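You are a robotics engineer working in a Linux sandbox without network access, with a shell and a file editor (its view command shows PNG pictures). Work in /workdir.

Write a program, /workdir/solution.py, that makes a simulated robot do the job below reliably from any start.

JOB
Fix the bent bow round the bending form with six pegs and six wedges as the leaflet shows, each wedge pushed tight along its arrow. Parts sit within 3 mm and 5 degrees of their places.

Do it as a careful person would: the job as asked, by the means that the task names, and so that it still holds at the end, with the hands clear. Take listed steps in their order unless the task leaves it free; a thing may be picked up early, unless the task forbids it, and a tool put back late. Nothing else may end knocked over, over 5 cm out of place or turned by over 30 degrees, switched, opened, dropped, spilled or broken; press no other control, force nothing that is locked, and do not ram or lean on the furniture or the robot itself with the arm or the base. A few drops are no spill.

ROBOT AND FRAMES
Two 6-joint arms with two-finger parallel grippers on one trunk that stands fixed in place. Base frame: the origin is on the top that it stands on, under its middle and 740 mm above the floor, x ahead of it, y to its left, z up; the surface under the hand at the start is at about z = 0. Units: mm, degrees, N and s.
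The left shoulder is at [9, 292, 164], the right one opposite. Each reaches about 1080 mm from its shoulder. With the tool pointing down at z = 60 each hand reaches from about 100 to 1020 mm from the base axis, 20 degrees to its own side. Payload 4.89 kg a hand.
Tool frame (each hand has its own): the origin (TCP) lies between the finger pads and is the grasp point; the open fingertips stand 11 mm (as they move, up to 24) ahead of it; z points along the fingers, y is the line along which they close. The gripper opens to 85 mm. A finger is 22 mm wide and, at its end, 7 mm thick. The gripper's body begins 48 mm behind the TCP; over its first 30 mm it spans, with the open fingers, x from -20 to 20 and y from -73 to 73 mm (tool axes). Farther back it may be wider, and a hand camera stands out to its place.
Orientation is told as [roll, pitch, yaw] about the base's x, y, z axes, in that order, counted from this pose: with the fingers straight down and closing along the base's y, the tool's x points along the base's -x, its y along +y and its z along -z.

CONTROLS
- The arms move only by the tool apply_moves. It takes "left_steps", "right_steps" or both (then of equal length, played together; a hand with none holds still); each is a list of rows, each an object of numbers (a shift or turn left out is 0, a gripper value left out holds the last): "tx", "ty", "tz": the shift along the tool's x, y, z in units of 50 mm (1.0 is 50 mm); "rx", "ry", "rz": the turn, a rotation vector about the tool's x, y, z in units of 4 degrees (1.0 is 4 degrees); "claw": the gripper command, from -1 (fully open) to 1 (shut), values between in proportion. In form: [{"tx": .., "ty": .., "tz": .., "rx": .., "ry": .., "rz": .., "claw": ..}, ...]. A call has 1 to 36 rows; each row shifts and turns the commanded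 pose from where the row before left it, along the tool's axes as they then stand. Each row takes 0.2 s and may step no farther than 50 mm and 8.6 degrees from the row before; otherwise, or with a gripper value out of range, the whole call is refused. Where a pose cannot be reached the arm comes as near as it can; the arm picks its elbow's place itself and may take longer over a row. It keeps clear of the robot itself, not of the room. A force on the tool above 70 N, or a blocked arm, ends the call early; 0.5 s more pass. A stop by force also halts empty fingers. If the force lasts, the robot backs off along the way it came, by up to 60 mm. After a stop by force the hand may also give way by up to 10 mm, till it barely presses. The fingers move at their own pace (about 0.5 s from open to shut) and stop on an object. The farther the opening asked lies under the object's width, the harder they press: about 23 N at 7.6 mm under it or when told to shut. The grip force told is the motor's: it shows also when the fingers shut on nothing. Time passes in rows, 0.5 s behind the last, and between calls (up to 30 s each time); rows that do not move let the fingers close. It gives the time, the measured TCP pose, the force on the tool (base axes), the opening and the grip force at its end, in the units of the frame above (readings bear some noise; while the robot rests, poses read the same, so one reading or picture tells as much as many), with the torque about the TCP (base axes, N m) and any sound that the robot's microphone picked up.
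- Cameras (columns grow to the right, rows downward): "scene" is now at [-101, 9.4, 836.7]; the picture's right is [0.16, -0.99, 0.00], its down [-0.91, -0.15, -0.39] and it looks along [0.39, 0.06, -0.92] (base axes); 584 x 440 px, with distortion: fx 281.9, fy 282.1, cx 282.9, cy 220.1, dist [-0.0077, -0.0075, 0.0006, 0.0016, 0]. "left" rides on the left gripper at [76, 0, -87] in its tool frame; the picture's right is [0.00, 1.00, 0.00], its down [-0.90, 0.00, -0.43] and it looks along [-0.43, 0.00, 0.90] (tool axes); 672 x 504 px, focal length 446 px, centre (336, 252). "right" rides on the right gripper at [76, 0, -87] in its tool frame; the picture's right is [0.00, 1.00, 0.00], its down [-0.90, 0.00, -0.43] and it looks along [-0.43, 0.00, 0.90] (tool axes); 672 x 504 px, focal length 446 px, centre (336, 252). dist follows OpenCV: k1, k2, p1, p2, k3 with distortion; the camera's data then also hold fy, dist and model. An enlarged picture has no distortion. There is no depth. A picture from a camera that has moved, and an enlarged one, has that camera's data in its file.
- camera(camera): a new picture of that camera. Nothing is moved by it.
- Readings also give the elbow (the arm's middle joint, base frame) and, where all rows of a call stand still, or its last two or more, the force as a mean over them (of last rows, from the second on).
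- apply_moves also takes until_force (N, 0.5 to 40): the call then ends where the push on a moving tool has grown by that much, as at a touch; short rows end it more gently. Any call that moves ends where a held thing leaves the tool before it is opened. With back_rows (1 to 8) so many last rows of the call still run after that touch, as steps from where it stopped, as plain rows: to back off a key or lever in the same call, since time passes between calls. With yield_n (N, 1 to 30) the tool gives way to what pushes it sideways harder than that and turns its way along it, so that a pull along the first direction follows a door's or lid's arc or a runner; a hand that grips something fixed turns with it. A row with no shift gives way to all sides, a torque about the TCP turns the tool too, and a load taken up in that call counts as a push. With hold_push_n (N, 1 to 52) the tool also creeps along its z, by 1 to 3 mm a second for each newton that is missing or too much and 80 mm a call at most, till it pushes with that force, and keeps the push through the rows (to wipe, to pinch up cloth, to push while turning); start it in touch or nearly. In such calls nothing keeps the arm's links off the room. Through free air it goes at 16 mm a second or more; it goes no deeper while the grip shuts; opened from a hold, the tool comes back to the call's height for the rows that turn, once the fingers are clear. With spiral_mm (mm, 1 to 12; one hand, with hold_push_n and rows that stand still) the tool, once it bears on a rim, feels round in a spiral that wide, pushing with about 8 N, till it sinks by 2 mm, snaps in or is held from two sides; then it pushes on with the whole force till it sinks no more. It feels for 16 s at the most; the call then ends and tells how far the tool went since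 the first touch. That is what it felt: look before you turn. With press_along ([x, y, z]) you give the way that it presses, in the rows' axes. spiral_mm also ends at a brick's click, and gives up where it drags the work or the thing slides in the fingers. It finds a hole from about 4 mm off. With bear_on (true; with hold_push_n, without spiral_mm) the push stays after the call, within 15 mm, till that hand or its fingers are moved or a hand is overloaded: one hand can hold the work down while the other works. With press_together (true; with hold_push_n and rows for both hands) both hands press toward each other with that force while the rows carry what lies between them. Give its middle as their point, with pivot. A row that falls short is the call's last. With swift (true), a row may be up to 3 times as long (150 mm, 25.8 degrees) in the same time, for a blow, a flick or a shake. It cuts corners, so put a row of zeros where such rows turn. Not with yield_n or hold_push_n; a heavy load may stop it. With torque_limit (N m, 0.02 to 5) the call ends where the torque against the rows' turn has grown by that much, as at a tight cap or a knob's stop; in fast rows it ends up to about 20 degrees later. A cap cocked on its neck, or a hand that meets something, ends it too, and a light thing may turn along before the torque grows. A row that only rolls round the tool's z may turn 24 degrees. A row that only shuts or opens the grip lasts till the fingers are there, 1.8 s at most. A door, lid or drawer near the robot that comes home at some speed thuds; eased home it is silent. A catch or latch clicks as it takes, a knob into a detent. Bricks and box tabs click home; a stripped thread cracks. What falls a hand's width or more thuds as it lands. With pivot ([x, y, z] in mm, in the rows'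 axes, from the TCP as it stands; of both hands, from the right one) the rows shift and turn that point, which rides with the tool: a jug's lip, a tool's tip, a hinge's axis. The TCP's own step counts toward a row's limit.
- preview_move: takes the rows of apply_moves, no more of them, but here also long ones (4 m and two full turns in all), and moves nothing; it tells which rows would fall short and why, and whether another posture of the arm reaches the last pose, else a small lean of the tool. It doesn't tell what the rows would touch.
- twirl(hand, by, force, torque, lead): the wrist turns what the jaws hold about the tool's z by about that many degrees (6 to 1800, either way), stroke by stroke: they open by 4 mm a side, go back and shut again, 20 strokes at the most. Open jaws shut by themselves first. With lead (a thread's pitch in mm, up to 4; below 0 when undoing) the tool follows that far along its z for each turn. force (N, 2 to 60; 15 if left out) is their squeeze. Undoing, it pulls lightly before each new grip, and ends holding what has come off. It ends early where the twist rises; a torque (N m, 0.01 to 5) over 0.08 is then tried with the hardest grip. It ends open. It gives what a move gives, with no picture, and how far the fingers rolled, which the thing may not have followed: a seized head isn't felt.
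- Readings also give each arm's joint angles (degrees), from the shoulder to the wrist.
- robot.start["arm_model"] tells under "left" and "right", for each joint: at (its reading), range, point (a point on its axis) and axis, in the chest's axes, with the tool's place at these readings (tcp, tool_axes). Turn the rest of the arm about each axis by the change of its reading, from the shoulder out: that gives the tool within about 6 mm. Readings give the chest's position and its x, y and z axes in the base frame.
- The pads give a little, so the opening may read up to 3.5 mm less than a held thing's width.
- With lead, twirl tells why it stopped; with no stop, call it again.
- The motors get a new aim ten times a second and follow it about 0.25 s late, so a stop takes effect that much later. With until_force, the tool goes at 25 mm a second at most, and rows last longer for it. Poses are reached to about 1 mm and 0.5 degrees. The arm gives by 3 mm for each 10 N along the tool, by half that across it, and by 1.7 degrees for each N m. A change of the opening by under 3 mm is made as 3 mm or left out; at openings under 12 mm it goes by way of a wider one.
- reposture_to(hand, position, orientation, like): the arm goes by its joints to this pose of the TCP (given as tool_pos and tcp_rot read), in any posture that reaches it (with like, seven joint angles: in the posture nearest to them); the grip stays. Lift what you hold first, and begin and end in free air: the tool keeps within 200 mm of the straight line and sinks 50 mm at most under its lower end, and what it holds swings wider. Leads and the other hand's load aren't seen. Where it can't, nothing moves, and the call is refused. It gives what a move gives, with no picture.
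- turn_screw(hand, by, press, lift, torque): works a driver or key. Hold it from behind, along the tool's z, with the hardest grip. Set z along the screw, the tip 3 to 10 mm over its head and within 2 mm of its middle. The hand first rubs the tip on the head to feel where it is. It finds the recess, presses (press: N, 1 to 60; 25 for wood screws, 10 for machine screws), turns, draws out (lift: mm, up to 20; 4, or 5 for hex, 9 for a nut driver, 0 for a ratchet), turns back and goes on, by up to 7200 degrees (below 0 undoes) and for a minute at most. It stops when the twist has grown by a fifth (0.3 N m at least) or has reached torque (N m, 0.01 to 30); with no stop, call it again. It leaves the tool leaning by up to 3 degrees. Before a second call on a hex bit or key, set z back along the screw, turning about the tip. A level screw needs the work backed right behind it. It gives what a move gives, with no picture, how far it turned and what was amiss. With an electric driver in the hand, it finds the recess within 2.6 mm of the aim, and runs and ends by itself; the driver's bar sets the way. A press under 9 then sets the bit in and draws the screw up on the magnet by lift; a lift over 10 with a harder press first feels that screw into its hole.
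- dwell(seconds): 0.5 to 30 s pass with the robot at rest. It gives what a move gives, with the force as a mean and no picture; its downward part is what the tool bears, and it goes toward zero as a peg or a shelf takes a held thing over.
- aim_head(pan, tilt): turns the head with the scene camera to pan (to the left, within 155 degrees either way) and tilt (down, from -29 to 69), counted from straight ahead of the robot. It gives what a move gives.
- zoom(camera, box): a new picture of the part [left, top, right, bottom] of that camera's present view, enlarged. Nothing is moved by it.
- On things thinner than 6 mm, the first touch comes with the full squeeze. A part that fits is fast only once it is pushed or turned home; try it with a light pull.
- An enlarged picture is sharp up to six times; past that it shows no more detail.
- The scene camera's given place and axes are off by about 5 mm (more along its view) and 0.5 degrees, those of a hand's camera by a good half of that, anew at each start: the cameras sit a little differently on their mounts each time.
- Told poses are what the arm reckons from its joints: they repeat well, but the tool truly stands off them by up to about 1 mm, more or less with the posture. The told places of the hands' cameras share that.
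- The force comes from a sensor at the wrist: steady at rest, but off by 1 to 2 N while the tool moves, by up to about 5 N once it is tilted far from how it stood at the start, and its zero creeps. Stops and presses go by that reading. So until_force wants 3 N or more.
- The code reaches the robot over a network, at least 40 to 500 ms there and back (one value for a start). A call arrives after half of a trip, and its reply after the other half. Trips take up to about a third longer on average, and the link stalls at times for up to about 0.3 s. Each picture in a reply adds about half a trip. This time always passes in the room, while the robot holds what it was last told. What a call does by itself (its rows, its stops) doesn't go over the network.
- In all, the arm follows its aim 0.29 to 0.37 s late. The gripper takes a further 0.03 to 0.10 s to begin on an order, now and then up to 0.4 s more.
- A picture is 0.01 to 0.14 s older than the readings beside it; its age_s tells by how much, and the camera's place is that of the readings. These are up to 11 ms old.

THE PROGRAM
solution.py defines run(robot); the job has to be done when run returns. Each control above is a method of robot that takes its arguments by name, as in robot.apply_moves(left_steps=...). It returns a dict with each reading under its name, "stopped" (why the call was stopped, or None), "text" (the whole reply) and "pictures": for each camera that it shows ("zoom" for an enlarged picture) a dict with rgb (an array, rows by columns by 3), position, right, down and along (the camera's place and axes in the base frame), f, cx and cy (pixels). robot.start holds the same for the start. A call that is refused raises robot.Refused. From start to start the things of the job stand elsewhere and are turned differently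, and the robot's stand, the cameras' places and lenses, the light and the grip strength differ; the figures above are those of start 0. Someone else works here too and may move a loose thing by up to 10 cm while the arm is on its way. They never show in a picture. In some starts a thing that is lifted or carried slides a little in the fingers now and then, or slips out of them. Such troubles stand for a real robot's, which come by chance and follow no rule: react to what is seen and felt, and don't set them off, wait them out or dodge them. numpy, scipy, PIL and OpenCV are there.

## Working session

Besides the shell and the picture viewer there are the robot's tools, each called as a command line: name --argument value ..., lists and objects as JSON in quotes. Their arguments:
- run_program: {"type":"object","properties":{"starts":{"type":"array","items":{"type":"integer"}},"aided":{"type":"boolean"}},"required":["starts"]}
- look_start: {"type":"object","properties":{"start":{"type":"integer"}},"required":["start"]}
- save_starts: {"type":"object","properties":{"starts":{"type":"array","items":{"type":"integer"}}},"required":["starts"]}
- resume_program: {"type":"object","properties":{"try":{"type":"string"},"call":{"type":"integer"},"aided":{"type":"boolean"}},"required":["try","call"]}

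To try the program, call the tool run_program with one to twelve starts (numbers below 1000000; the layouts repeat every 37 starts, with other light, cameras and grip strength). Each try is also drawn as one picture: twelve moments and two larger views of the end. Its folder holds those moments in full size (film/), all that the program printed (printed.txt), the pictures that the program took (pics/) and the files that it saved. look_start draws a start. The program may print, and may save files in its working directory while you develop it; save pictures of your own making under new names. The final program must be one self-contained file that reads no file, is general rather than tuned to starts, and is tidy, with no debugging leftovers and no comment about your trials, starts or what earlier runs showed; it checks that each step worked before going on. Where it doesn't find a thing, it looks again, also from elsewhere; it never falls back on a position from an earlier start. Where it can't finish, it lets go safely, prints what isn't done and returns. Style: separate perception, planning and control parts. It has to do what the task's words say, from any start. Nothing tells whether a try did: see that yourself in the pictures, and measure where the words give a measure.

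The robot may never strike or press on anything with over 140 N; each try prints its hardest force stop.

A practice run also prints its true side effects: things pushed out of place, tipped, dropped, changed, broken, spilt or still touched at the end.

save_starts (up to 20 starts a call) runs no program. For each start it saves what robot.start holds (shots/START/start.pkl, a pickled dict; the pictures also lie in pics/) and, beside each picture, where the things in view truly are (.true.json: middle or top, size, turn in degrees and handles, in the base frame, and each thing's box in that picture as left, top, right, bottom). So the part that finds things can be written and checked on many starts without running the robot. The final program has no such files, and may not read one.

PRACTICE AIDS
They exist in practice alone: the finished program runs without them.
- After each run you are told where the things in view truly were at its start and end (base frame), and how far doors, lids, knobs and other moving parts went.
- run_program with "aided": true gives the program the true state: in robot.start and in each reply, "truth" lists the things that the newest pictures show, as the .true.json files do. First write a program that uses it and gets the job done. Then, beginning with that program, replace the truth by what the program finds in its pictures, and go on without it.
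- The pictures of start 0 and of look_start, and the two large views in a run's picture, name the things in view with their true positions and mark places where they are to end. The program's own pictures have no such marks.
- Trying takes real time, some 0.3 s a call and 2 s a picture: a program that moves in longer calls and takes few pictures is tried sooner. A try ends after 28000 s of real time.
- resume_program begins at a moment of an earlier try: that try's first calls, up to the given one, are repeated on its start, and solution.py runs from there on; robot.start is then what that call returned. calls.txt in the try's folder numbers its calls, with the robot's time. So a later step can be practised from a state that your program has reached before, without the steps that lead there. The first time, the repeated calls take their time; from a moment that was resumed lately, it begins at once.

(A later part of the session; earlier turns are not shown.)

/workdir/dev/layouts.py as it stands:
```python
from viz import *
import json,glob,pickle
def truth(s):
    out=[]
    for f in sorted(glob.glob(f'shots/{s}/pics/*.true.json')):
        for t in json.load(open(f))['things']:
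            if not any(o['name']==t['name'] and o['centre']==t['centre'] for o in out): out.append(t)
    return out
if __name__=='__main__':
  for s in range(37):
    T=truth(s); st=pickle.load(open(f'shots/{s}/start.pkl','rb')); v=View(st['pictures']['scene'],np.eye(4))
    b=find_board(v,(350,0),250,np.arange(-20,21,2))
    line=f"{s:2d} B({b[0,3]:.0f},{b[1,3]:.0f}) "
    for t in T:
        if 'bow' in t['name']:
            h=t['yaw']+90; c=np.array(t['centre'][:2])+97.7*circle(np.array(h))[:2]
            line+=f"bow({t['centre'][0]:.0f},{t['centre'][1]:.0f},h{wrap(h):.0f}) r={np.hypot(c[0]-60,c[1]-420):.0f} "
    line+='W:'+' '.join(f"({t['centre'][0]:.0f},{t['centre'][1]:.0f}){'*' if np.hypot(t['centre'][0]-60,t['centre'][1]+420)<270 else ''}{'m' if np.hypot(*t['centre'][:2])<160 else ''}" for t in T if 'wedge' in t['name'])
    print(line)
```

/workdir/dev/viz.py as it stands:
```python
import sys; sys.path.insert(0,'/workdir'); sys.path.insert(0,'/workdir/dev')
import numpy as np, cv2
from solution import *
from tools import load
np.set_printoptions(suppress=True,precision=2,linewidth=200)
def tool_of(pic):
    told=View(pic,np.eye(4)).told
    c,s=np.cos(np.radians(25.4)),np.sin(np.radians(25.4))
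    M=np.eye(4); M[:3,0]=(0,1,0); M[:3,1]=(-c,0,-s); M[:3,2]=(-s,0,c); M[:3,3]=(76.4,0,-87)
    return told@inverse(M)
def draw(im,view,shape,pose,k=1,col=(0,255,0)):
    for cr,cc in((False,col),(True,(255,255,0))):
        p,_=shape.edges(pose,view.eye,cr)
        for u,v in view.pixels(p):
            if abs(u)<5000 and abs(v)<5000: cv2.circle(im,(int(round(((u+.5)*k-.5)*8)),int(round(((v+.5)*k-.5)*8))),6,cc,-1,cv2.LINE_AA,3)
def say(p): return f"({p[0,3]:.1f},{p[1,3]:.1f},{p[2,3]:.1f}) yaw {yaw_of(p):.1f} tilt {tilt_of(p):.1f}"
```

```bash
cd /workdir; cat dev/tail.py dev/lg.sh dev/x_tight.py build.sh; ls dev runs; tail -30 runs/017_start14/printed.txt; ls runs/017_start14
```

```text
# ---------------- development hooks
import pickle,sys,time,traceback,builtins
np.set_printoptions(suppress=True,precision=2,linewidth=200)
_G=globals(); LOG=open('log.txt','w'); DEV={'calls':0,'truth':[],'n':0,'t0':time.time()}
def log(*a): builtins.print(*a,file=LOG,flush=True)
def print(*a): builtins.print(*a); log('#####',*a,'| call',DEV['calls'],'real %.0f'%(time.time()-DEV['t0']))
def say(p): return f"({p[0,3]:.1f},{p[1,3]:.1f},{p[2,3]:.1f}) yaw {yaw_of(p):.1f} tilt {tilt_of(p):.1f}"
def near(name,p,r=45): return [(t['centre'],t['yaw'],t['tilt']) for t in DEV['truth'] if name in t['name'] and (name=='peg block' or 'block' not in t['name']) and np.hypot(*(np.array(t['centre'][:2])-p[:2,3]))<r]
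class Spy:
    def __init__(s,r): s.r=r; s.start=r.start; s.Refused=r.Refused
    def __getattr__(s,k):
        f=getattr(s.r,k)
        def call(**o):
            DEV['calls']+=1; r=f(**o)
            if r.get('truth'): DEV['truth']=r['truth']
            who=sys._getframe(2).f_code.co_name+'<'+sys._getframe(3).f_code.co_name+'<'+sys._getframe(4).f_code.co_name
            if k=='apply_moves':
                n='left' if 'left_steps' in o else 'right'
                extra=[f'{a}={b}' for a,b in r.items() if a not in('t','text','truth','stopped','pictures','taken') and not a.startswith(('left_','right_','chest','head','stopped in','left joints','right joints'))]
                log(f" {DEV['calls']} t{r['t']} {n[0]} {who} rows {len(o[n+'_steps'])}",r[n+'_tool_pos'],r[n+'_tcp_rot'],'F',r[n+'_ft_force'],'T',r[n+'_ft_torque'],'w',r[n+'_gripper_width'],('STOP '+r['stopped'][:130]) if r['stopped'] else '',*extra)
            elif k=='preview_move':
                if 'short' in r['text']: log(f" {DEV['calls']} preview",r['text'][:40],r['text'][r['text'].find('('):][:90])
            else: log(f" {DEV['calls']} {k} {who}",o)
            return r
        return call
def snap(view,tag,*fits):
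    im=np.clip(view.tone**2-4,0,255).astype(np.uint8)
    for shape,pose in fits:
        for u,v in view.pixels(shape.edges(pose,view.eye)[0]):
            if abs(u)<5000 and abs(v)<5000: cv2.circle(im,(int(round(u*8)),int(round(v*8))),4,(0,255,0),-1,cv2.LINE_AA,3)
    cv2.imwrite(f"v{DEV['calls']:03d}_{tag}.jpg",im[...,::-1])
def hook(name,after,owner=None):
    f=getattr(owner,name) if owner else _G[name]
    def g(*a,**k):
        r=f(*a,**k); after(r,*a,**k); return r
    setattr(owner,name,g) if owner else _G.__setitem__(name,g)
def pname(p): return [k for k,v in _G.items() if v is p][0]
def _fp(r,view,bench,shape,**k):
    log('  find',shape.name,[(pname(p.posture),say(p.spot),near(shape.name,p.pose)) for p in r])
    if r: snap(view,shape.name[:5],*[(shape,p.pose) for p in r])
hook('find_parts',_fp)
hook('identify',lambda r,view,shape,c,*a: log('   identify',shape.name,c.round(),r[0] and (pname(r[0].posture),say(r[0].spot)),round(r[1],2)))
def _rf(r,view,part,*a,**k):
    if sys._getframe(2).f_code.co_name!='identify': log('   refit',part.shape.name,say(r[0].spot),round(r[1],2),near(part.shape.name,r[0].pose,25))
    if 'least_seen' in k: snap(view,'hover',(part.shape,r[0].pose))
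hook('refit',_rf)
def _rl(r,view,tool,shape,held,others):
    d=inverse(PAD)@r[0]@inverse(held)@PAD
    log('  load',shape.name,'moved',place_of(d),rotation_of(d),round(r[1],2),say(tool@r[0]),near(shape.name,tool@r[0],25)); snap(view,'load',(shape,tool@r[0]))
hook('refit_load',_rl)
def _rw(r,view,board,st,*a):
    board=_baa(view,board,st,a[1]); p=board@st.wedge_at(*r[0]); log('  wedge',np.array(r[0]),round(r[1],2),near('wedge',p,25)); snap(view,'wedge',(WEDGE,p),(ARROW_HEAD,board@st.arrow))
hook('read_wedge',_rw); _baa=board_at_arrow
hook('board_at_arrow',lambda r,v,b,*a: log('  arrow',(r-b)[:2,3]))
hook('calibrate',lambda r,*a,**k: log('  CAL',place_of(r[0]),rotation_of(r[0]),say(r[1])))
hook('find_table',lambda r,*a: log('  table',r))
hook('approach',lambda r,*a: log('  MOVE',pname(r.part.posture),say(r.part.spot),'take',say(r.take@FINGERS_DOWN),'target',say(r.target),'final',r.final),Worker)
class _P(pickle.Pickler):
    def persistent_id(s,o):
        if isinstance(o,(Shape,Posture)): return pname(o)
        if isinstance(o,Station): return STATIONS.index(o)+1000
        if isinstance(o,Link): return 'link'
        if isinstance(o,type) and _G.get(o.__name__) is o: return o.__name__
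class _U(pickle.Unpickler):
    def persistent_load(s,k): return s.link if k=='link' else STATIONS[k-1000] if isinstance(k,int) else _G[k]
def _save(job,name):
    st=dict(job.__dict__); st['head']=(job.head.mount,job.head.colour); st['busy']=job.hands.index(job.busy)
    part=lambda p:(p.posture,p.spot)
    st['hands']=[(h.mount,h.colour,h.board,h.load and tuple(h.load)) for h in job.hands]
    b=job.bench; st['bench']=b and (b.board,b.table,[part(p) for p in b.loose],{k:part(p) for k,p in b.fitted.items()})
    with open(f"state_{DEV['calls']}.pkl",'wb') as f: _P(f).dump((name,st))
def load_state(robot,path,start):
    s0=pickle.load(open(f'/workdir/shots/{start%37}/start.pkl','rb'))
    robot.start=dict(robot.start,arm_model=s0['arm_model'],pictures=s0['pictures'])
    for k,v in s0.items(): robot.start.setdefault(k,v)
    job=Job(robot); u=_U(open(path,'rb')); u.link=job.link; name,st=u.load()
    job.head.mount,job.head.colour=st.pop('head'); job.busy=job.hands[st.pop('busy')]
    for h,v in zip(job.hands,st.pop('hands')): h.mount,h.colour,h.board,h.load=*v[:3],v[3] and Load(*v[3])
    b=st.pop('bench'); job.bench=Bench(*b[:2]); job.bench.loose=[Part(*p) for p in b[2]]; job.bench.fitted={k:Part(*p) for k,p in b[3].items()}
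    job.__dict__.update(st); DEV['calls']=int(path.split('_')[-1][:-4])
    return job,name
hook('attempt',lambda r,job,name,*a: _save(job,name),Job)
_run=run
def main(robot): _run(robot)
def run(robot):
    try: main(Spy(robot))
    except Exception: print(traceback.format_exc())
#!/bin/bash
# lg.sh run from to : compact log between call numbers
awk -v a=$2 -v b=$3 '{ if ($1 ~ /^[0-9]+$/) c=$1; if (c>=a && c<=b) print }' runs/$1*/log.txt | grep -v "${4:-identify}" | sed 's/follow<move<//; s/follow<travel</T:/; s/STOP stopped in row/STOP/; s/([a-z]* hand): the force on the tool changed by as much as was asked.*//; s/ T \[[^]]*\]//; s/{.camera.: //' | cut -c1-${5:-210}

def inspect(job,hand,stations):
    for st in stations:
        old=job.bench.fitted[WEDGE,st]; s0=st.state_of(inverse(job.bench.board)@old.pose)
        job.travel(hand,shift(z=48)@hand.board@st.wedge_at(*st.drawn)@wedge_pusher(st)@shift(x=-10),opening=0)
        s,sup=read_wedge(hand.look(),hand.board,st,s0,job.bench.things(but=old))
        log('INSPECT',st.name,job.link.reading['t'],np.array(s),round(sup,2))
def push_wedge(self,hand,board,station,path):
    pusher = wedge_pusher(station)
    track = [board @ station.wedge_at(*state) @ pusher for state in path]
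    start = track[0] @ shift(x=-4)
    hand.move(shift(z=33) @ start, opening=0)
    hand.move(start, pace=5, touch=6)
    hand.move(*track, pace=3, touch=12)
    self.bench.forget(*[part for part in self.bench.all_of(WEDGE) if apart(part.spot, start) < 60])
    way, state = (board @ station.frame)[:3, 0], path[-1]
    inward = station.side * (board @ station.frame)[:3, 1]
    f0=hand.force; limit=(3,5,8,3,3,2)[STATIONS.index(station)]
    for _ in range(14):
        state, support = read_wedge(hand.look(), board, station, state, self.bench.things())
        F=(f0-hand.force)@way; log('PUSH',station.name,self.link.reading['t'],np.array(state),'F %.1f'%F,'tool %.2f'%(place_of(inverse(board@station.frame)@hand.pose)[0]+71))
        if F>limit: break
        askew = np.radians(state.swing - station.drawn.swing) * WEDGE_LENGTH / 2
        step=max(0.8,26-state.advance)
        hand.move(shift(*(way * step + inward * np.clip(askew, -1, 1))) @ hand.pose, pace=1.5)
        state = state._replace(advance=state.advance + step)
    hand.move(hand.pose @ shift(x=-3))
    state, support = read_wedge(hand.look(), board, station, state, self.bench.things()); log('PUSH off',self.link.reading['t'],np.array(state))
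    hand.move(shift(z=65) @ hand.pose, pace=12)
    self.bench.fitted[WEDGE, station] = resting(WEDGE_UPRIGHT, self.bench.board @ station.wedge_at(*state))
    inspect(self,hand,STATIONS[:STATIONS.index(station)+1])
Job.push_wedge=push_wedge
def main(robot):
    job=Job(robot)
    for s in job.steps():
        if not job.attempt(*s): return
    for k in range(3):
        for _ in range(2): robot.dwell(seconds=30)
        inspect(job,job.busy,STATIONS)
    for h in job.hands: job.rest(h)
#!/bin/bash
# build.sh [tail]  -> solution.py
cd /workdir; cat src/*.py $@ > solution.py; python3 -m py_compile solution.py
dev:
a.png
b.png
ba.pkl
ba0.py
ba1.py
base.py
colours.py
exp1.py
exp2.py
exp3.py
exp4.py
exp5.py
exp_base.py
grip.py
layouts.py
leaf.py
lg.sh
meas.py
mont.py
plan.txt
scenes0.png
scenes1.png
scenes2.png
survey.py
t_cal.py
t_fit.py
t_leaf.py
t_plan.py
t_push.py
t_push2.py
t_push3.py
t_pv.py
tail.py
tools.py
viz.py
x_peg.py
x_tight.py

runs:
002_start1
004_start0
005_start0
006_start0
007_start0
008_start25
009_start25
010_start25
011_start25
012_start25
013_start0
014_start0
015_start0
016_start25
017_start14
done: find the parts
lay the bow: the bow slipped out of the fingers
done: lay the bow
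done: set the left crown peg
done: set the left leg peg
done: set the left shoulder peg
done: set the right crown peg
done: set the right leg peg
done: set the right shoulder peg
done: drive the left crown wedge
drive the left leg wedge: the wedge was missed
done: drive the left leg wedge
done: drive the left shoulder wedge
done: drive the right crown wedge
done: drive the right leg wedge
drive the right shoulder wedge: the wedge was missed
drive the right shoulder wedge: no wedge can be reached
done: drive the right shoulder wedge
calls.txt
film
film.png
log.txt
pics
printed.txt
solution.py
state_101.pkl
state_121.pkl
state_139.pkl
state_158.pkl
state_175.pkl
state_192.pkl
state_209.pkl
state_243.pkl
state_292.pkl
state_345.pkl
state_392.pkl
state_440.pkl
state_537.pkl
state_63.pkl
v007_leafl.jpg
v008_peg b.jpg
v009_bow.jpg
v009_peg b.jpg
v010_bow.jpg
v011_wedge.jpg
v012_wedge.jpg
v014_wedge.jpg
v054_leafl.jpg
v055_peg b.jpg
v056_bow.jpg
v056_peg b.jpg
v057_bow.jpg
v058_wedge.jpg
v059_wedge.jpg
v061_wedge.jpg
v066_bow.jpg
v069_hover.jpg
v077_bow.jpg
v080_bow.jpg
v083_hover.jpg
v092_load.jpg
v106_hover.jpg
v113_load.jpg
v124_hover.jpg
v131_load.jpg
v142_hover.jpg
v149_load.jpg
v161_hover.jpg
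v168_load.jpg
v178_hover.jpg
v185_load.jpg
v195_hover.jpg
v202_load.jpg
v212_hover.jpg
v219_load.jpg
v227_wedge.jpg
v229_wedge.jpg
v231_wedge.jpg
v233_wedge.jpg
v235_wedge.jpg
v237_wedge.jpg
v239_wedge.jpg
v243_wedge.jpg
v246_hover.jpg
v253_hover.jpg
v260_load.jpg
v269_wedge.jpg
v271_wedge.jpg
v273_wedge.jpg
v275_wedge.jpg
v277_wedge.jpg
v279_wedge.jpg
v281_wedge.jpg
v283_wedge.jpg
v285_wedge.jpg
v289_wedge.jpg
v292_wedge.jpg
v295_hover.jpg
v302_load.jpg
v311_wedge.jpg
v313_wedge.jpg
v315_wedge.jpg
v317_wedge.jpg
v319_wedge.jpg
v321_wedge.jpg
v323_wedge.jpg
v325_wedge.jpg
v327_wedge.jpg
v329_wedge.jpg
v331_wedge.jpg
v333_wedge.jpg
v335_wedge.jpg
v339_wedge.jpg
v342_wedge.jpg
v345_wedge.jpg
v348_hover.jpg
v355_load.jpg
v363_wedge.jpg
v365_wedge.jpg
v367_wedge.jpg
v369_wedge.jpg
v371_wedge.jpg
v373_wedge.jpg
v375_wedge.jpg
v377_wedge.jpg
v379_wedge.jpg
v383_wedge.jpg
v386_wedge.jpg
v389_wedge.jpg
v392_wedge.jpg
v395_hover.jpg
v402_load.jpg
v410_wedge.jpg
v412_wedge.jpg
v414_wedge.jpg
v416_wedge.jpg
v418_wedge.jpg
v420_wedge.jpg
v422_wedge.jpg
v424_wedge.jpg
v428_wedge.jpg
v431_wedge.jpg
v434_wedge.jpg
v437_wedge.jpg
v440_wedge.jpg
v443_wedge.jpg
v444_wedge.jpg
v446_wedge.jpg
v451_hover.jpg
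v458_wedge.jpg
v459_wedge.jpg
v461_wedge.jpg
v478_hover.jpg
v485_load.jpg
v493_hover.jpg
v500_load.jpg
v508_wedge.jpg
v510_wedge.jpg
v512_wedge.jpg
v514_wedge.jpg
v516_wedge.jpg
v518_wedge.jpg
v522_wedge.jpg
v525_wedge.jpg
v528_wedge.jpg
v531_wedge.jpg
v534_wedge.jpg
v537_wedge.jpg
v542_wedge.jpg
v545_wedge.jpg
v548_wedge.jpg
v551_wedge.jpg
v554_wedge.jpg
v557_wedge.jpg
v562_wedge.jpg
v565_wedge.jpg
v568_wedge.jpg
v571_wedge.jpg
v574_wedge.jpg
v577_wedge.jpg
v582_wedge.jpg
v585_wedge.jpg
v588_wedge.jpg
v591_wedge.jpg
v594_wedge.jpg
v597_wedge.jpg
```

View /workdir/runs/017_start14/film.png

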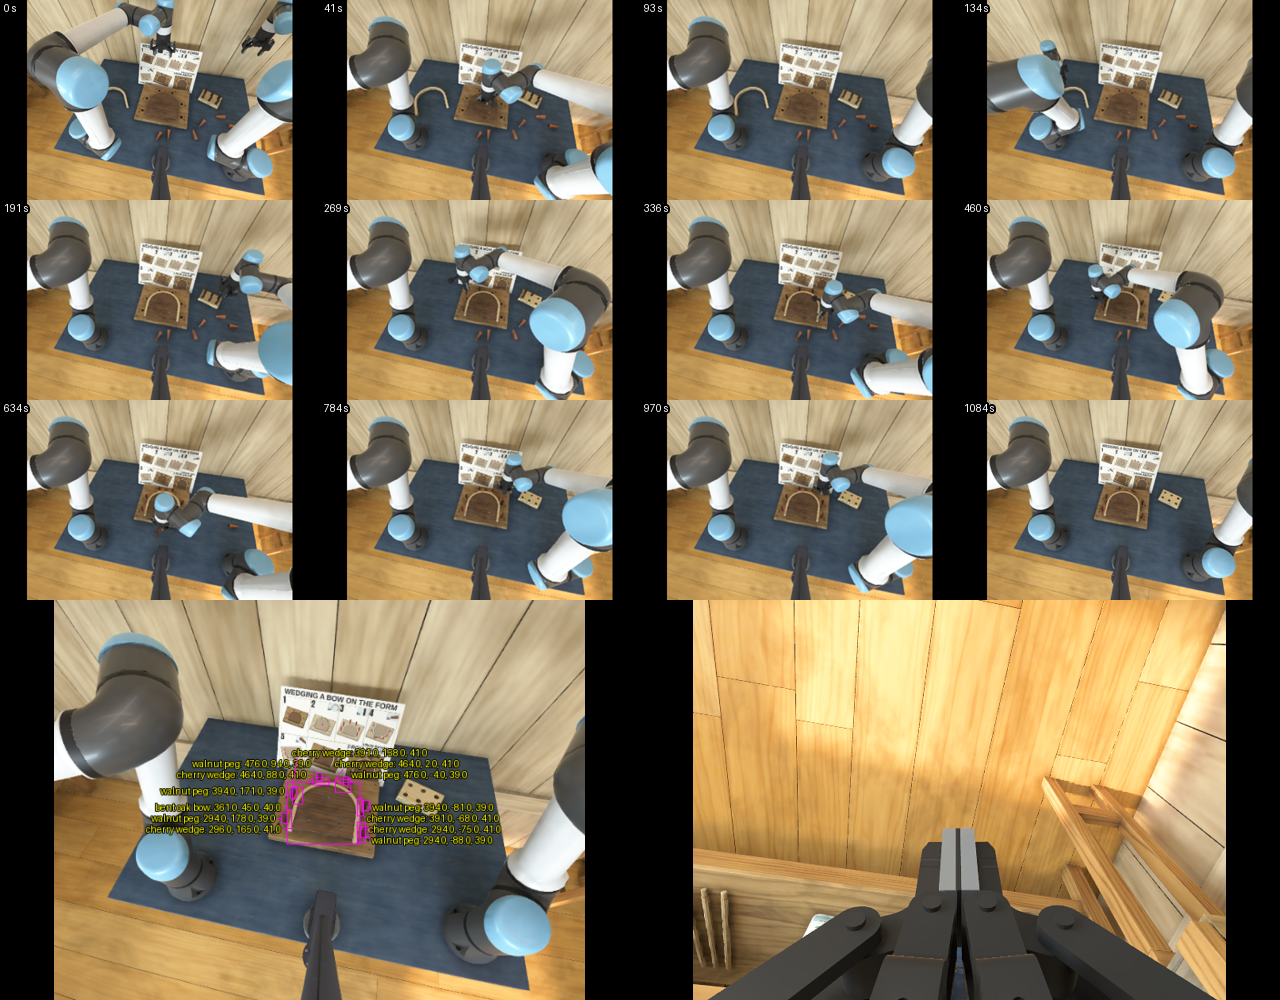

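```bash
cd /workdir; dev/lg.sh 017 63 101 | cut -c1-200; echo ......; dev/lg.sh 017 243 256; echo .....; dev/lg.sh 017 440 500
```

```text
 63 zoom survey<get_ready<attempt 'scene', 'box': [109, 123, 274, 240]}
  find wedge []
##### done: find the parts | call 63 real 79
 65 t110.6 l T:look_over rows 16 [302.5, 428.9, 230.8] [0.1, 0.0, 2.2] F [0.3, 0.2, 0.2] w 0.0 
 66 camera look_over<look_for<fetch 'left'}
  find bow [('BOW_FLAT', '(337.8,429.9,0.0) yaw 28.5 tilt 0.0', [([346.0, 435.0, 10.0], -62.0, 0)])]
 68 t114.5 l T:approach rows 9 [432.1, 481.1, 111.1] [-0.3, -0.4, -61.3] F [0.3, -0.4, 0.0] w 32.0 
  MOVE BOW_FLAT (337.8,429.9,0.0) yaw 28.5 tilt 0.0 take (432.0,481.1,27.0) yaw -61.5 tilt 0.0 target (377.4,45.0,40.0) yaw 0.1 tilt 0.0 final True
 69 camera confirm<fetch<lay_bow 'left'}
   refit bow (337.9,429.3,0.0) yaw 29.0 tilt 0.0 0.94 [([346.0, 435.0, 10.0], -62.0, 0)]
 70 t116.5 l pick rows 4 [431.5, 481.8, 57.6] [0.0, 0.1, -61.2] F [0.6, 0.0, 0.6] w 32.0 
 71 t118.8 l pick rows 8 [432.3, 481.9, 26.4] [0.4, 0.0, -60.7] F [1.1, -0.2, 0.5] w 32.0 
 72 t120.2 l set_opening<pick<fetch rows 2 [432.3, 481.8, 26.3] [0.3, 0.0, -60.7] F [0.4, -0.3, 0.5] w 14.8 
 73 t122.6 l pick rows 9 [431.9, 481.6, 111.8] [0.1, 0.1, -60.7] F [0.5, -0.2, -0.2] w 0.0 STOP 9 (left hand): the held thing left the tool; the commanded pose is now the measured one
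##### lay the bow: the bow slipped out of the fingers | call 73 real 88
 74 t123.8 l rise rows 2 [432.1, 481.7, 124.6] [0.2, 0.1, -60.7] F [0.1, -0.1, -0.4] w 0.0 
 76 t126.8 l T:look_over rows 10 [397.6, 475.8, 229.2] [0.2, -0.1, 9.5] F [0.4, 0.3, 0.0] w 0.0 
 77 camera look_over<look_for<recover 'left'}
  find bow [('BOW_FLAT', '(339.3,428.9,0.0) yaw 17.4 tilt 0.0', [([347.0, 434.0, 10.0], -61.0, 0)])]
 79 t129.6 l T:look_over rows 4 [304.8, 427.5, 230.1] [-0.2, 0.0, 1.9] F [0.7, 0.2, 0.1] w 0.0 
 80 camera look_over<look_for<fetch 'left'}
  find bow [('BOW_FLAT', '(338.8,429.3,0.0) yaw 29.0 tilt 0.0', [([347.0, 434.0, 10.0], -61.0, 0)])]
 82 t133.8 l T:approach rows 9 [432.9, 480.9, 111.9] [-0.1, -0.1, -61.3] F [0.0, -0.2, 0.6] w 32.0 
  MOVE BOW_FLAT (338.8,429.3,0.0) yaw 29.0 tilt 0.0 take (432.5,481.3,27.0) yaw -61.0 tilt 0.0 target (377.4,45.0,40.0) yaw 0.1 tilt 0.0 final True
 83 camera confirm<fetch<lay_bow 'left'}
   refit bow (338.8,428.7,0.0) yaw 29.5 tilt 0.0 0.93 [([347.0, 434.0, 10.0], -61.0, 0)]
 84 t135.7 l pick rows 4 [432.4, 481.7, 57.2] [0.1, 0.3, -60.2] F [0.0, -0.1, 1.1] w 32.0 
 85 t138.2 l pick rows 8 [431.4, 481.5, 27.6] [-0.2, -0.2, -60.7] F [1.1, -0.2, 0.9] w 32.0 
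 86 t139.6 l set_opening<pick<fetch rows 2 [431.4, 481.5, 27.7] [-0.1, -0.1, -60.7] F [1.3, 0.0, 0.3] w 14.8 
 87 t142.2 l pick rows 9 [431.0, 481.1, 112.1] [0.0, -0.2, -60.7] F [-0.2, -0.1, -1.7] w 14.8 
 89 t146.4 l T:lay_bow rows 16 [484.4, 45.6, 99.4] [0.1, -0.3, -89.9] F [0.5, 0.4, -1.4] w 14.8 
 91 t156.4 r T:lay_bow rows 27 [277.1, 45.5, 229.9] [-0.2, -0.1, -0.1] F [-0.3, -0.8, 0.8] w 0.0 
 92 camera lay_bow<attempt<g 'right'}
  load bow moved [-0.01  0.18  0.05] [-0.07  0.01  0.08] 0.92 (378.2,45.6,81.6) yaw -0.3 tilt 0.3 [([388.0, 45.0, 81.0], -90.0, 0)]
 93 t159.6 l move_exactly rows 3 [484.8, 45.7, 83.4] [-0.3, 0.1, -89.9] F [0.5, -0.1, -0.1] w 14.8 
 94 t162.2 l put_down rows 10 [484.9, 45.4, 57.3] [-0.2, 0.1, -89.8] F [-0.2, -0.1, 0.6] w 14.8 STOP 9 
 95 t163.5 l set_opening<release<put_down rows 2 [484.9, 45.4, 57.3] [-0.2, 0.1, -89.8] F [0.2, -0.2, 0.3] w 24.4 
 96 t165.1 l rise rows 4 [484.1, 45.1, 114.2] [-0.2, 0.1, -89.8] F [0.6, -0.2, -0.1] w 24.4 
 97 t166.3 l lay_bow rows 2 [503.9, 45.8, 114.0] [0.2, 0.2, -89.8] F [0.8, -0.4, 0.5] w 0.0 
 98 t169.3 l lay_bow rows 11 [504.4, 44.6, 68.5] [-0.2, -0.4, -89.8] F [0.3, 0.1, 0.9] w 0.0 
 99 t172.9 l lay_bow rows 14 [471.0, 45.4, 68.4] [1.2, 0.2, -89.6] F [3.8, 0.1, -0.8] w 0.0 STOP 14 
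 100 t174.9 l lay_bow rows 6 [487.7, 45.0, 134.0] [-0.3, -0.1, -90.1] F [0.5, 0.0, -0.2] w 0.0 
 101 camera lay_bow<attempt<g 'right'}
##### done: lay the bow | call 101 real 123
......
 243 camera inspect<push_wedge<drive_wedge 'right'}
  arrow [0.   0.15]
  wedge [29.55  1.06 -1.61] 0.94 [([463.0, 89.0, 41.0], 116.0, 0)]
INSPECT left crown 415.5 [29.55  1.06 -1.61] 0.94
##### done: drive the left crown wedge | call 243 real 272
 245 t421.7 r T:approach rows 22 [305.9, -403.2, 117.3] [0.2, 0.3, 82.5] F [-0.4, -0.9, -0.2] w 32.0 
  MOVE WEDGE_UPRIGHT (303.8,-431.4,0.0) yaw -90.9 tilt 0.0 take (304.1,-402.4,31.0) yaw 82.4 tilt 0.0 target (318.4,176.8,41.0) yaw -152.2 tilt 0.0 final True
 246 camera confirm<fetch<drive_wedge 'right'}
   refit wedge (302.8,-429.9,0.0) yaw -91.4 tilt 0.0 0.93 [([303.0, -431.0, 11.0], -91.0, 0)]
 247 t423.9 r pick rows 4 [303.6, -400.7, 61.3] [-0.2, 0.1, 82.0] F [-0.5, 0.1, -0.4] w 32.0 
 248 t426.3 r pick rows 8 [304.0, -400.9, 33.8] [-0.2, 0.1, 82.0] F [-0.1, -0.3, 0.0] w 32.0 
 249 t427.5 r set_opening<pick<fetch rows 2 [304.0, -400.9, 33.8] [-0.2, 0.1, 82.0] F [-0.3, -0.1, 0.1] w 32.0 
##### drive the left leg wedge: the wedge was missed | call 249 real 276
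 250 t429.5 r rise rows 6 [303.8, -400.7, 123.3] [-0.2, 0.1, 82.0] F [-0.2, -0.6, 0.0] w 32.0 
 252 t433.8 r T:approach rows 16 [173.2, -192.9, 117.1] [0.0, 0.1, -166.3] F [0.4, -0.7, -0.1] w 32.0 
  MOVE WEDGE_UPRIGHT (199.7,-182.5,-0.0) yaw 20.6 tilt 0.0 take (172.6,-192.8,31.0) yaw -166.1 tilt 0.0 target (318.4,176.8,41.0) yaw -152.2 tilt 0.0 final True
 253 camera confirm<fetch<drive_wedge 'right'}
   refit wedge (199.1,-181.6,0.0) yaw 20.3 tilt 0.0 0.89 [([199.0, -182.0, 11.0], 21.0, 0)]
 254 t436.0 r pick rows 4 [172.1, -191.1, 61.4] [-0.1, 0.0, -166.3] F [-0.5, -0.8, 0.4] w 32.0 
 255 t438.4 r pick rows 8 [172.1, -191.6, 31.3] [-0.1, 0.1, -166.3] F [-0.8, -0.9, 0.8] w 32.0 
 256 t439.7 r set_opening<pick<fetch rows 2 [172.1, -191.6, 31.3] [-0.1, 0.1, -166.3] F [-0.8, -1.0, 1.0] w 18.5 
.....
 440 camera inspect<push_wedge<drive_wedge 'right'}
  arrow [0.26 0.44]
  wedge [29.15 -0.64  1.36] 0.88 [([294.0, -75.0, 41.0], 173.0, 1)]
INSPECT right leg 685.7 [29.15 -0.64  1.36] 0.88
##### done: drive the right leg wedge | call 440 real 477
 442 t694.7 r T:rest rows 27 [-7.3, -793.2, 340.0] [-0.1, 0.0, -80.0] F [-0.4, -0.7, 0.3] w 0.0 
 443 zoom survey<search<approach 'scene', 'box': [336, 239, 543, 439]}
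  find wedge [('WEDGE_UPRIGHT', '(304.1,-431.2,0.0) yaw -90.6 tilt 0.0', [([303.0, -431.0, 11.0], -91.0, 0)])]
 444 zoom survey<search<approach 'scene', 'box': [178, 218, 371, 415]}
  find wedge [('WEDGE_ON_SIDE', '(306.7,163.3,30.0) yaw 14.9 tilt 0.0', [([296.0, 165.0, 41.0], -173.0, 0)])]
 445 zoom survey<search<approach 'scene', 'box': [37, 200, 249, 379]}
  find wedge []
 446 zoom survey<search<approach 'scene', 'box': [348, 150, 508, 287]}
  find wedge [('WEDGE_UPRIGHT', '(303.7,-431.5,0.0) yaw -90.9 tilt 0.0', [([303.0, -431.0, 11.0], -91.0, 0)])]
 447 zoom survey<search<approach 'scene', 'box': [224, 136, 375, 262]}
  find wedge []
 448 zoom survey<search<approach 'scene', 'box': [109, 123, 274, 240]}
  find wedge []
 450 t705.7 r T:approach rows 30 [305.4, -402.3, 116.5] [0.0, 0.0, 95.8] F [0.1, 0.1, -0.1] w 32.0 
  MOVE WEDGE_UPRIGHT (303.7,-431.5,0.0) yaw -90.9 tilt 0.0 take (304.3,-402.5,31.0) yaw 95.7 tilt 0.0 target (417.3,-70.3,41.0) yaw 174.1 tilt 0.0 final True
 451 camera confirm<fetch<drive_wedge 'right'}
   refit wedge (302.7,-430.1,0.0) yaw -91.9 tilt 0.0 0.95 [([303.0, -431.0, 11.0], -91.0, 0)]
 452 t707.9 r pick rows 4 [303.8, -401.8, 60.2] [0.1, 0.0, 94.8] F [-0.5, 0.1, 0.0] w 32.0 
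 453 t709.9 r pick rows 7 [304.4, -401.3, 34.5] [0.0, 0.0, 94.8] F [0.3, -0.8, 0.0] w 32.0  right hand out of reach, approached as far as the arm can=row 6 (row 6: the arm would meet the robot's body; short by 
 454 t711.1 r set_opening<pick<fetch rows 2 [304.3, -401.3, 34.5] [0.0, 0.0, 94.8] F [0.4, -0.9, -0.2] w 32.0 
##### drive the right shoulder wedge: the wedge was missed | call 454 real 492
 455 t713.0 r rise rows 6 [303.6, -400.6, 124.2] [0.0, 0.0, 94.8] F [0.2, -0.4, -0.3] w 32.0 
##### drive the right shoulder wedge: no wedge can be reached | call 455 real 493
 457 t720.4 r T:rest rows 30 [-7.8, -793.4, 339.2] [0.4, 0.1, -80.4] F [-0.3, -0.4, 0.4] w 32.0 
 458 zoom survey<search<approach 'scene', 'box': [336, 239, 543, 439]}
  find wedge [('WEDGE_UPRIGHT', '(304.1,-431.2,0.0) yaw -90.6 tilt 0.0', [([303.0, -431.0, 11.0], -91.0, 0)])]
 459 zoom survey<search<approach 'scene', 'box': [178, 218, 371, 415]}
  find wedge [('WEDGE_UPRIGHT', '(301.5,166.3,30.0) yaw -174.0 tilt 0.0', [([296.0, 165.0, 41.0], -173.0, 0)])]
 460 zoom survey<search<approach 'scene', 'box': [37, 200, 249, 379]}
  find wedge []
 461 zoom survey<search<approach 'scene', 'box': [348, 150, 508, 287]}
  find wedge [('WEDGE_UPRIGHT', '(303.8,-431.4,0.0) yaw -90.9 tilt 0.0', [([303.0, -431.0, 11.0], -91.0, 0)])]
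 462 zoom survey<search<approach 'scene', 'box': [224, 136, 375, 262]}
  find wedge []
 463 zoom survey<search<approach 'scene', 'box': [109, 123, 274, 240]}
  find wedge []
 464 preview right hand would fall short: row 29 (row (row 29: the arm would meet the robot's body; short by 6.0 mm and 0.0 degrees; no clear po
 465 preview right hand would fall short: row 32 (row (row 32: the arm would meet the robot's body; short by 6.0 mm and 0.0 degrees; no clear po
 466 preview right hand would fall short: row 32 (row (row 32: the arm would meet the robot's body; short by 6.0 mm and 0.0 degrees; no clear po
 467 preview right hand would fall short: row 30 (row (row 30: the arm would meet the robot's body; short by 6.0 mm and 0.0 degrees; no clear po
 468 preview right hand would fall short: row 30 (row (row 30: the arm would meet the robot's body; short by 10.0 mm and 0.0 degrees; no clear p
 469 preview right hand would fall short: row 31 (row (row 31: the arm would meet the robot's body; short by 10.0 mm and 0.0 degrees; no clear p
 470 preview right hand would fall short: row 32 (row (row 32: the arm would meet the robot's body; short by 10.0 mm and 0.0 degrees; no clear p
 471 preview right hand would fall short: row 33 (row (row 33: the arm would meet the robot's body; short by 10.0 mm and 0.0 degrees; no clear p
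 472 preview right hand would fall short: row 30 (row (row 30: the arm would meet the robot's body; short by 10.0 mm and 0.0 degrees; no clear p
 473 preview right hand would fall short: row 30 (row (row 30: the arm would meet the robot's body; short by 10.0 mm and 0.0 degrees; no clear p
 474 preview right hand would fall short: row 31 (row (row 31: the arm would meet the robot's body; short by 10.0 mm and 0.0 degrees; no clear p
 475 preview right hand would fall short: row 31 (row (row 31: the arm would meet the robot's body; short by 10.0 mm and 0.0 degrees; no clear p
 477 t738.2 r T:approach rows 31 [302.8, -404.9, 116.9] [0.3, 0.2, 95.9] F [-0.5, -0.3, -0.3] w 32.0 
  MOVE WEDGE_UPRIGHT (303.8,-431.4,0.0) yaw -90.9 tilt 0.0 take (304.6,-405.4,34.0) yaw 95.8 tilt 0.0 target (351.4,44.9,65.0) yaw -89.9 tilt 0.0 final False
 478 camera confirm<fetch<drive_wedge 'right'}
   refit wedge (302.7,-430.1,0.0) yaw -91.9 tilt 0.0 0.93 [([303.0, -431.0, 11.0], -91.0, 0)]
 479 t740.4 r pick rows 4 [303.6, -403.9, 64.3] [-0.2, 0.1, 95.0] F [-0.5, -0.3, 0.2] w 32.0 
 480 t742.8 r pick rows 8 [304.5, -404.8, 33.6] [0.0, 0.0, 94.5] F [0.1, -0.5, 0.3] w 32.0 
 481 t744.1 r set_opening<pick<fetch rows 2 [304.5, -404.8, 33.6] [-0.1, 0.0, 94.5] F [-0.3, -0.4, 0.1] w 18.5 
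 482 t746.7 r pick rows 9 [304.1, -404.1, 118.7] [0.0, 0.0, 94.5] F [-0.5, -0.6, -0.5] w 18.5 
 484 t751.3 r T:set_aside rows 18 [352.7, 71.0, 173.7] [0.0, -0.1, 96.8] F [0.0, -0.3, 0.2] w 18.5 
 485 camera set_aside<fetch<drive_wedge 'right'}
  load wedge moved [-0.34 -0.2  -1.44] [-0.13 -2.69  0.38] 0.93 (352.2,45.8,150.9) yaw -90.2 tilt 2.8 [([352.0, 45.0, 151.0], -90.0, 1)]
 486 t754.2 r move_exactly rows 7 [350.7, 70.5, 112.6] [0.1, 2.7, 97.3] F [-0.1, 0.3, 0.2] w 18.5 
 487 t755.4 r move_exactly rows 2 [351.3, 71.9, 112.6] [-0.4, 2.7, 97.3] F [-0.2, -0.3, 0.3] w 18.5 
 488 t757.9 r put_down rows 10 [351.7, 71.3, 87.1] [-0.3, 2.7, 96.7] F [0.3, 0.3, 0.1] w 18.5 STOP 9 
 489 t759.3 r set_opening<release<put_down rows 2 [351.8, 71.2, 87.1] [0.2, 2.7, 96.8] F [-0.3, -0.7, 0.2] w 32.0 
 490 t761.9 r set_aside rows 9 [351.3, 73.5, 172.5] [0.2, 2.7, 96.8] F [-0.6, -1.1, -0.1] w 32.0 
 492 t763.4 r T:approach rows 2 [351.8, 73.4, 170.0] [-0.2, 0.2, 96.8] F [0.1, -0.2, 0.2] w 32.0 
  MOVE WEDGE_UPRIGHT (351.4,44.9,54.0) yaw -89.9 tilt 0.0 take (351.5,73.9,85.0) yaw 96.8 tilt 0.0 target (417.3,-70.3,41.0) yaw 174.1 tilt 0.0 final True
 493 camera confirm<fetch<drive_wedge 'right'}
   refit wedge (351.5,44.3,54.0) yaw -90.1 tilt 0.0 0.95 [([351.0, 44.0, 65.0], -90.0, 0)]
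 494 t765.5 r pick rows 4 [351.5, 73.7, 114.5] [-0.1, -0.3, 96.8] F [-0.3, -0.4, 0.0] w 32.0 
 495 t767.7 r pick rows 7 [351.8, 73.6, 85.6] [-0.2, 0.2, 96.3] F [-0.4, -0.2, -0.2] w 32.0 
 496 t769.1 r set_opening<pick<fetch rows 2 [351.8, 73.7, 85.7] [0.3, 0.2, 96.2] F [0.2, 0.0, 0.5] w 18.5 
 497 t771.7 r pick rows 9 [351.1, 73.2, 170.2] [0.2, 0.1, 96.3] F [-0.2, -0.2, -0.9] w 18.5 
 499 t775.5 r T:drive_wedge rows 14 [447.0, -73.1, 121.0] [-0.1, 0.0, 0.4] F [-1.0, -0.4, 0.1] w 18.5 
 500 camera drive_wedge<attempt<g 'right'}
  arrow [-0.05  0.81]
  load wedge moved [0.41 0.14 0.13] [-0.02 -0.01 -0.63] 0.73 (417.7,-70.0,100.9) yaw 174.4 tilt 0.1 [([417.0, -70.0, 100.0], 175.0, 1)]
```

```bash
cd /workdir; grep -B3 "slipped" runs/016_start25/log.txt | cut -c1-220; grep -h "held thing" runs/0*/log.txt runs/0*/printed.txt | cut -c1-150 | head; cat dev/t_plan.py; cut -c1-250 dev/plan.txt | head -60
```

```text
 235 t415.2 r follow<move<pick rows 8 [292.9, -187.0, 31.5] [0.1, 0.0, -12.6] F [0.4, 0.3, 0.6] T [-0.04, 0.08, 0.02] w 32.0 
 236 t416.8 r set_opening<pick<fetch rows 2 [292.9, -186.9, 31.4] [-0.3, -0.2, -12.6] F [0.2, -0.1, 0.5] T [0.0, 0.05, 0.01] w 18.4 
 237 t419.1 r follow<move<pick rows 9 [292.9, -187.5, 116.3] [-0.3, -0.2, -12.6] F [0.1, -0.1, -0.4] T [0.01, 0.01, -0.02] w 0.0 STOP stopped in row 9 (right hand): the held thing left the tool; the commanded pose is now
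##### drive the left crown wedge: the wedge slipped out of the fingers | call 237 real 262
--
 409 t743.6 l follow<move<pick rows 7 [328.2, 59.5, 85.3] [0.0, -0.1, 156.0] F [-0.5, 0.0, 1.3] T [0.0, -0.07, 0.04] w 32.8 
 410 t744.9 l set_opening<pick<fetch rows 2 [328.1, 59.5, 85.3] [0.0, -0.1, 156.0] F [-0.8, -0.3, 1.5] T [0.04, -0.13, 0.04] w 18.4 
 411 t747.4 l follow<move<pick rows 9 [328.7, 59.8, 170.1] [0.0, -0.1, 156.0] F [-0.1, 0.1, 0.2] T [-0.01, -0.01, 0.04] w 0.0 STOP stopped in row 9 (left hand): the held thing left the tool; the commanded pose is now the
##### drive the right shoulder wedge: the wedge slipped out of the fingers | call 411 real 450
 237 t419.1 r follow<move<pick rows 9 [292.9, -187.5, 116.3] [-0.3, -0.2, -12.6] F [0.1, -0.1, -0.4] T [0.01, 0.01, -0.02] w 0.0 STOP stopped in row 9
 411 t747.4 l follow<move<pick rows 9 [328.7, 59.8, 170.1] [0.0, -0.1, 156.0] F [-0.1, 0.1, 0.2] T [-0.01, -0.01, 0.04] w 0.0 STOP stopped in row 9 (l
 73 t122.6 l follow<move<pick rows 9 [431.9, 481.6, 111.8] [0.1, 0.1, -60.7] F [0.5, -0.2, -0.2] T [0.06, 0.07, -0.02] w 0.0 STOP stopped in row 9 (le
from viz import *
from layouts import truth
import pickle,time,sys
def make(s):
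    T=truth(s); st=pickle.load(open(f'shots/{s}/start.pkl','rb')); v=View(st['pictures']['scene'],np.eye(4)); v.balance(table_colour([v]))
    b=find_board(v,(350,0),250,np.arange(-20,21,2)); bench=Bench(b,find_table(v,b))
    A=[Arm(st['arm_model'][k],np.array(st['chest position'])) for k in('left','right')]
    for t in T:
        c=t['centre']
        if 'bow' in t['name']: h=t['yaw']+90; bench.note(Part(BOW_FLAT,level(*(np.array(c)-9.5*circle(np.array(h)))[:2],0,h)))
        if 'wedge' in t['name']: bench.note(Part(WEDGE_UPRIGHT,level(c[0],c[1],0,t['yaw'])))
        if 'walnut' in t['name']: bench.note(Part(PEG_UPRIGHT,level(c[0],c[1],6,0)))
        if 'block' in t['name']: bench.note(Part(BLOCK_FLAT,level(c[0],c[1],0,t['yaw'])))
        if 'leaflet' in t['name']: bench.note(Part(LEAFLET_LEANING,level(c[0]-27,c[1],0,t['yaw']+90)))
    return bench,A,v
def route(bench,A,m):
    other=[a for a in A if a is not m.arm][0]; robot=TRUNK+other.as_obstacles(rest_pose(other))
    load=Load(m.part.shape,inverse(m.take)@m.part.pose)
    r0=next(clear_routes(m.arm,rest_pose(m.arm),way_out(m.take)[-1],hand_points(m.grip.opening),bench.room()+bench.things()+robot),None)
    r1=next(clear_routes(m.arm,way_out(m.take)[-1],way_out(m.target@inverse(load.pose))[-1],hand_points(m.grip.width,load),bench.room()+bench.things(m.part)+robot),None)
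    return ''.join('X' if r is None else str(len(r)) for r in(r0,r1))
def step(bench,A,shape,goals):
    out=''
    for k in range(3):
        m=next(moves(shape,goals,bench,A,A[1]),None)
        if m is None: return out+'NONE'+str([p.spot[:2,3].round() for p in bench.all_of(shape)]),None
        out+=('L' if m.arm.side>0 else 'R')+('' if m.final else f'r{tilt_of(m.take):.0f}')+':'+route(bench,A,m)
        bench.forget(m.part)
        if m.final: return out,m
        out+='>'; bench.note(resting(POSTURES[shape][0],m.target))
    return out+'LOOP',None
if __name__=='__main__':
  for s in map(int,sys.argv[1:]) if sys.argv[1:] else range(37):
    t=time.time(); bench,A,v=make(s); line=f'{s} {bench.table[0]}{bench.table[1]} '
    line+=step(bench,A,BOW,bow_goals(bench.board))[0]+' |'; bench.fitted['bow']=resting(BOW_FLAT,bench.board@BOW_SEAT)
    for i,st in enumerate(STATIONS):
        if i in(0,2,4): o,m=step(bench,A,PEG,peg_goals(bench.board,st)); line+=' '+o
        bench.fitted[st,PEG]=resting(PEG_UPRIGHT,bench.board@st.peg)
    bench.forget(*bench.all_of(PEG)); line+=' |'
    for st in STATIONS[:len(bench.all_of(WEDGE))]:
        o,m=step(bench,A,WEDGE,wedge_goals(bench.board,st)); line+=' '+o
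        if m is None: break
        bench.fitted[st,WEDGE]=resting(WEDGE_UPRIGHT,bench.board@st.wedge_at(*st.drawn))
    print(line,round(time.time()-t),flush=True)
0 [-400 -600][390 510] Lr0:22>L:54 | R:22 R:22 R:22 | R:52 R:52 R:24 R:22 L:42 18
1 [-410 -600][410 590] L:45 | R:22 R:22 R:22 | R:52 R:42 R:22 R:22 Rr0:52>R:52 Rr20:42>R:52 20
2 [-410 -610][400 590] L:22 | R:22 R:22 R:22 | R:52 R:42 R:22 R:22 L:42 NONE[array([213., -65.])] 12
3 [-400 -600][390 590] Lr0:25>L:22 | R:22 R:22 R:22 | R:42 R:52 R:22 R:52 R:22 13
4 [-420 -610][410 600] L:22 | R:22 R:22 R:22 | R:52 R:52 R:52 R:52 R:22 Rr20:52>L:42 16
5 [-400 -610][400 600] L:22 | R:22 R:22 R:22 | R:24 R:22 L:42 Rr20:22>R:42 NONE[array([ 251., -259.])] 13
6 [-400 -600][400 350] L:54 | R:22 R:22 R:22 | R:22 R:52 R:52 R:52 R:22 R:22 9
7 [-410 -930][410 590] L:22 | R:42 R:22 R:22 | R:42 R:52 R:52 R:22 L:42 Rr20:24>R:52 16
8 [-420 -610][390 600] R:42 | R:22 R:22 R:22 | R:22 L:42 Rr0:52>R:52 Rr20:22>R:52 Rr0:25>R:52 23
9 [-400 -600][390 600] L:22 | R:22 R:22 R:42 | R:52 R:52 R:24 L:X2 Rr0:52>L:52 Rr20:22>L:52 17
10 [-400 -600][390 600] L:22 | R:42 R:42 R:22 | R:52 R:52 R:22 R:22 Rr0:52>L:52 Rr20:52>L:52 14
11 [-400 -600][390 600] L:25 | R:22 R:22 R:22 | R:52 R:52 R:52 R:24 R:22 Rr20:52>R:52 13
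12 [-410 -610][390 600] L:45 | R:22 R:22 R:22 | Rr0:22>Rr0:52>Rr0:52>LOOP 19
13 [-410 -600][400 590] Lr0:22>L:22 | R:22 R:22 R:22 | R:52 R:52 R:22 R:22 L:X2 17
14 [-400 -600][390 590] L:22 | R:22 R:22 R:22 | R:52 R:22 R:52 R:22 R:52 R:52 12
15 [-400 -890][390 600] L:24 | R:22 R:22 R:22 | R:42 R:52 R:52 R:22 R:22 L:42 13
16 [-400 -980][490 600] L:24 | R:22 R:42 R:42 | R:52 R:52 R:52 R:22 R:22 8
17 [-420 -610][410 610] L:22 | R:22 R:22 R:22 | R:52 R:22 R:22 R:22 R:52 6
18 [-400 -730][390 530] Lr0:22>L:22 | R:22 R:22 R:22 | R:42 L:42 Rr0:52>R:52 Rr20:42>R:52 Rr20:42>R:52 21
19 [-410 -610][400 470] L:54 | R:42 R:42 R:52 | R:22 R:52 R:25 L:42 15
20 [-410 -600][400 590] L:22 | R:22 R:22 R:22 | R:52 R:52 R:52 R:22 R:22 Rr20:22>R:52 12
21 [-410 -620][400 390] L:22 | R:22 R:22 R:22 | R:52 R:52 R:22 R:24 Rr0:42>R:52 13
22 [-410 -620][400 610] L:44 | R:22 R:22 R:22 | Rr0:52>Rr0:52>Rr0:52>LOOP 16
23 [-410 -590][400 590] Lr0:22>L:54 | R:22 R:22 R:22 | R:22 R:52 R:52 L:42 Rr20:52>R:52 Rr20:22>R:52 32
24 [-410 -600][400 610] Lr0:54>L:22 | R:22 R:22 R:22 | R:22 R:52 R:52 Rr40:42>R:52 13
25 [-400 -600][390 510] L:24 | R:22 R:22 R:22 | R:52 R:42 R:22 R:22 L:42 Rr20:42>R:52 15
26 [-400 -600][390 590] L:42 | R:22 R:22 R:22 | R:42 R:22 R:22 L:X2 Rr20:22>R:52 Rr20:22>R:52 11
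27 [-400 -610][400 590] L:54 | R:52 R:52 R:42 | R:52 R:22 L:42 Rr20:22>R:52 Rr20:24>L:52 NONE[array([280., -96.])] 23
28 [-410 -850][390 450] Lr0:22>L:52 | R:22 R:22 R:22 | Rr0:52>Rr0:52>Rr0:52>LOOP 18
29 [-410 -590][400 610] L:52 | R:22 R:22 R:22 | R:52 R:22 R:22 R:22 6
30 [-400 -600][390 600] L:22 | R:22 R:22 R:22 | R:52 R:42 R:22 R:52 L:42 Rr20:42>R:52 14
31 [-400 -600][390 590] L:45 | R:22 R:22 R:22 | R:52 R:52 R:22 R:52 R:22 Rr20:22>R:52 14
32 [-390 -600][390 540] L:22 | R:22 R:22 R:22 | R:22 R:52 R:52 R:22 L:X2 Rr0:52>R:52 15
33 [-410 -610][410 440] L:22 | R:22 R:22 R:22 | R:52 R:52 R:22 R:52 Rr20:52>R:52 13
34 [-410 -600][400 590] L:22 | R:42 R:22 R:52 | R:52 R:52 R:52 L:42 Rr20:22>L:52 Rr40:52>L:52 20
35 [-410 -610][390 580] L:24 | R:22 R:22 R:22 | R:22 R:52 R:52 R:42 R:52 Rr0:52>R:52 17
36 [-410 -610][390 370] L:22 | R:22 R:22 R:22 | R:22 R:52 R:52 R:52 L:42 14
```

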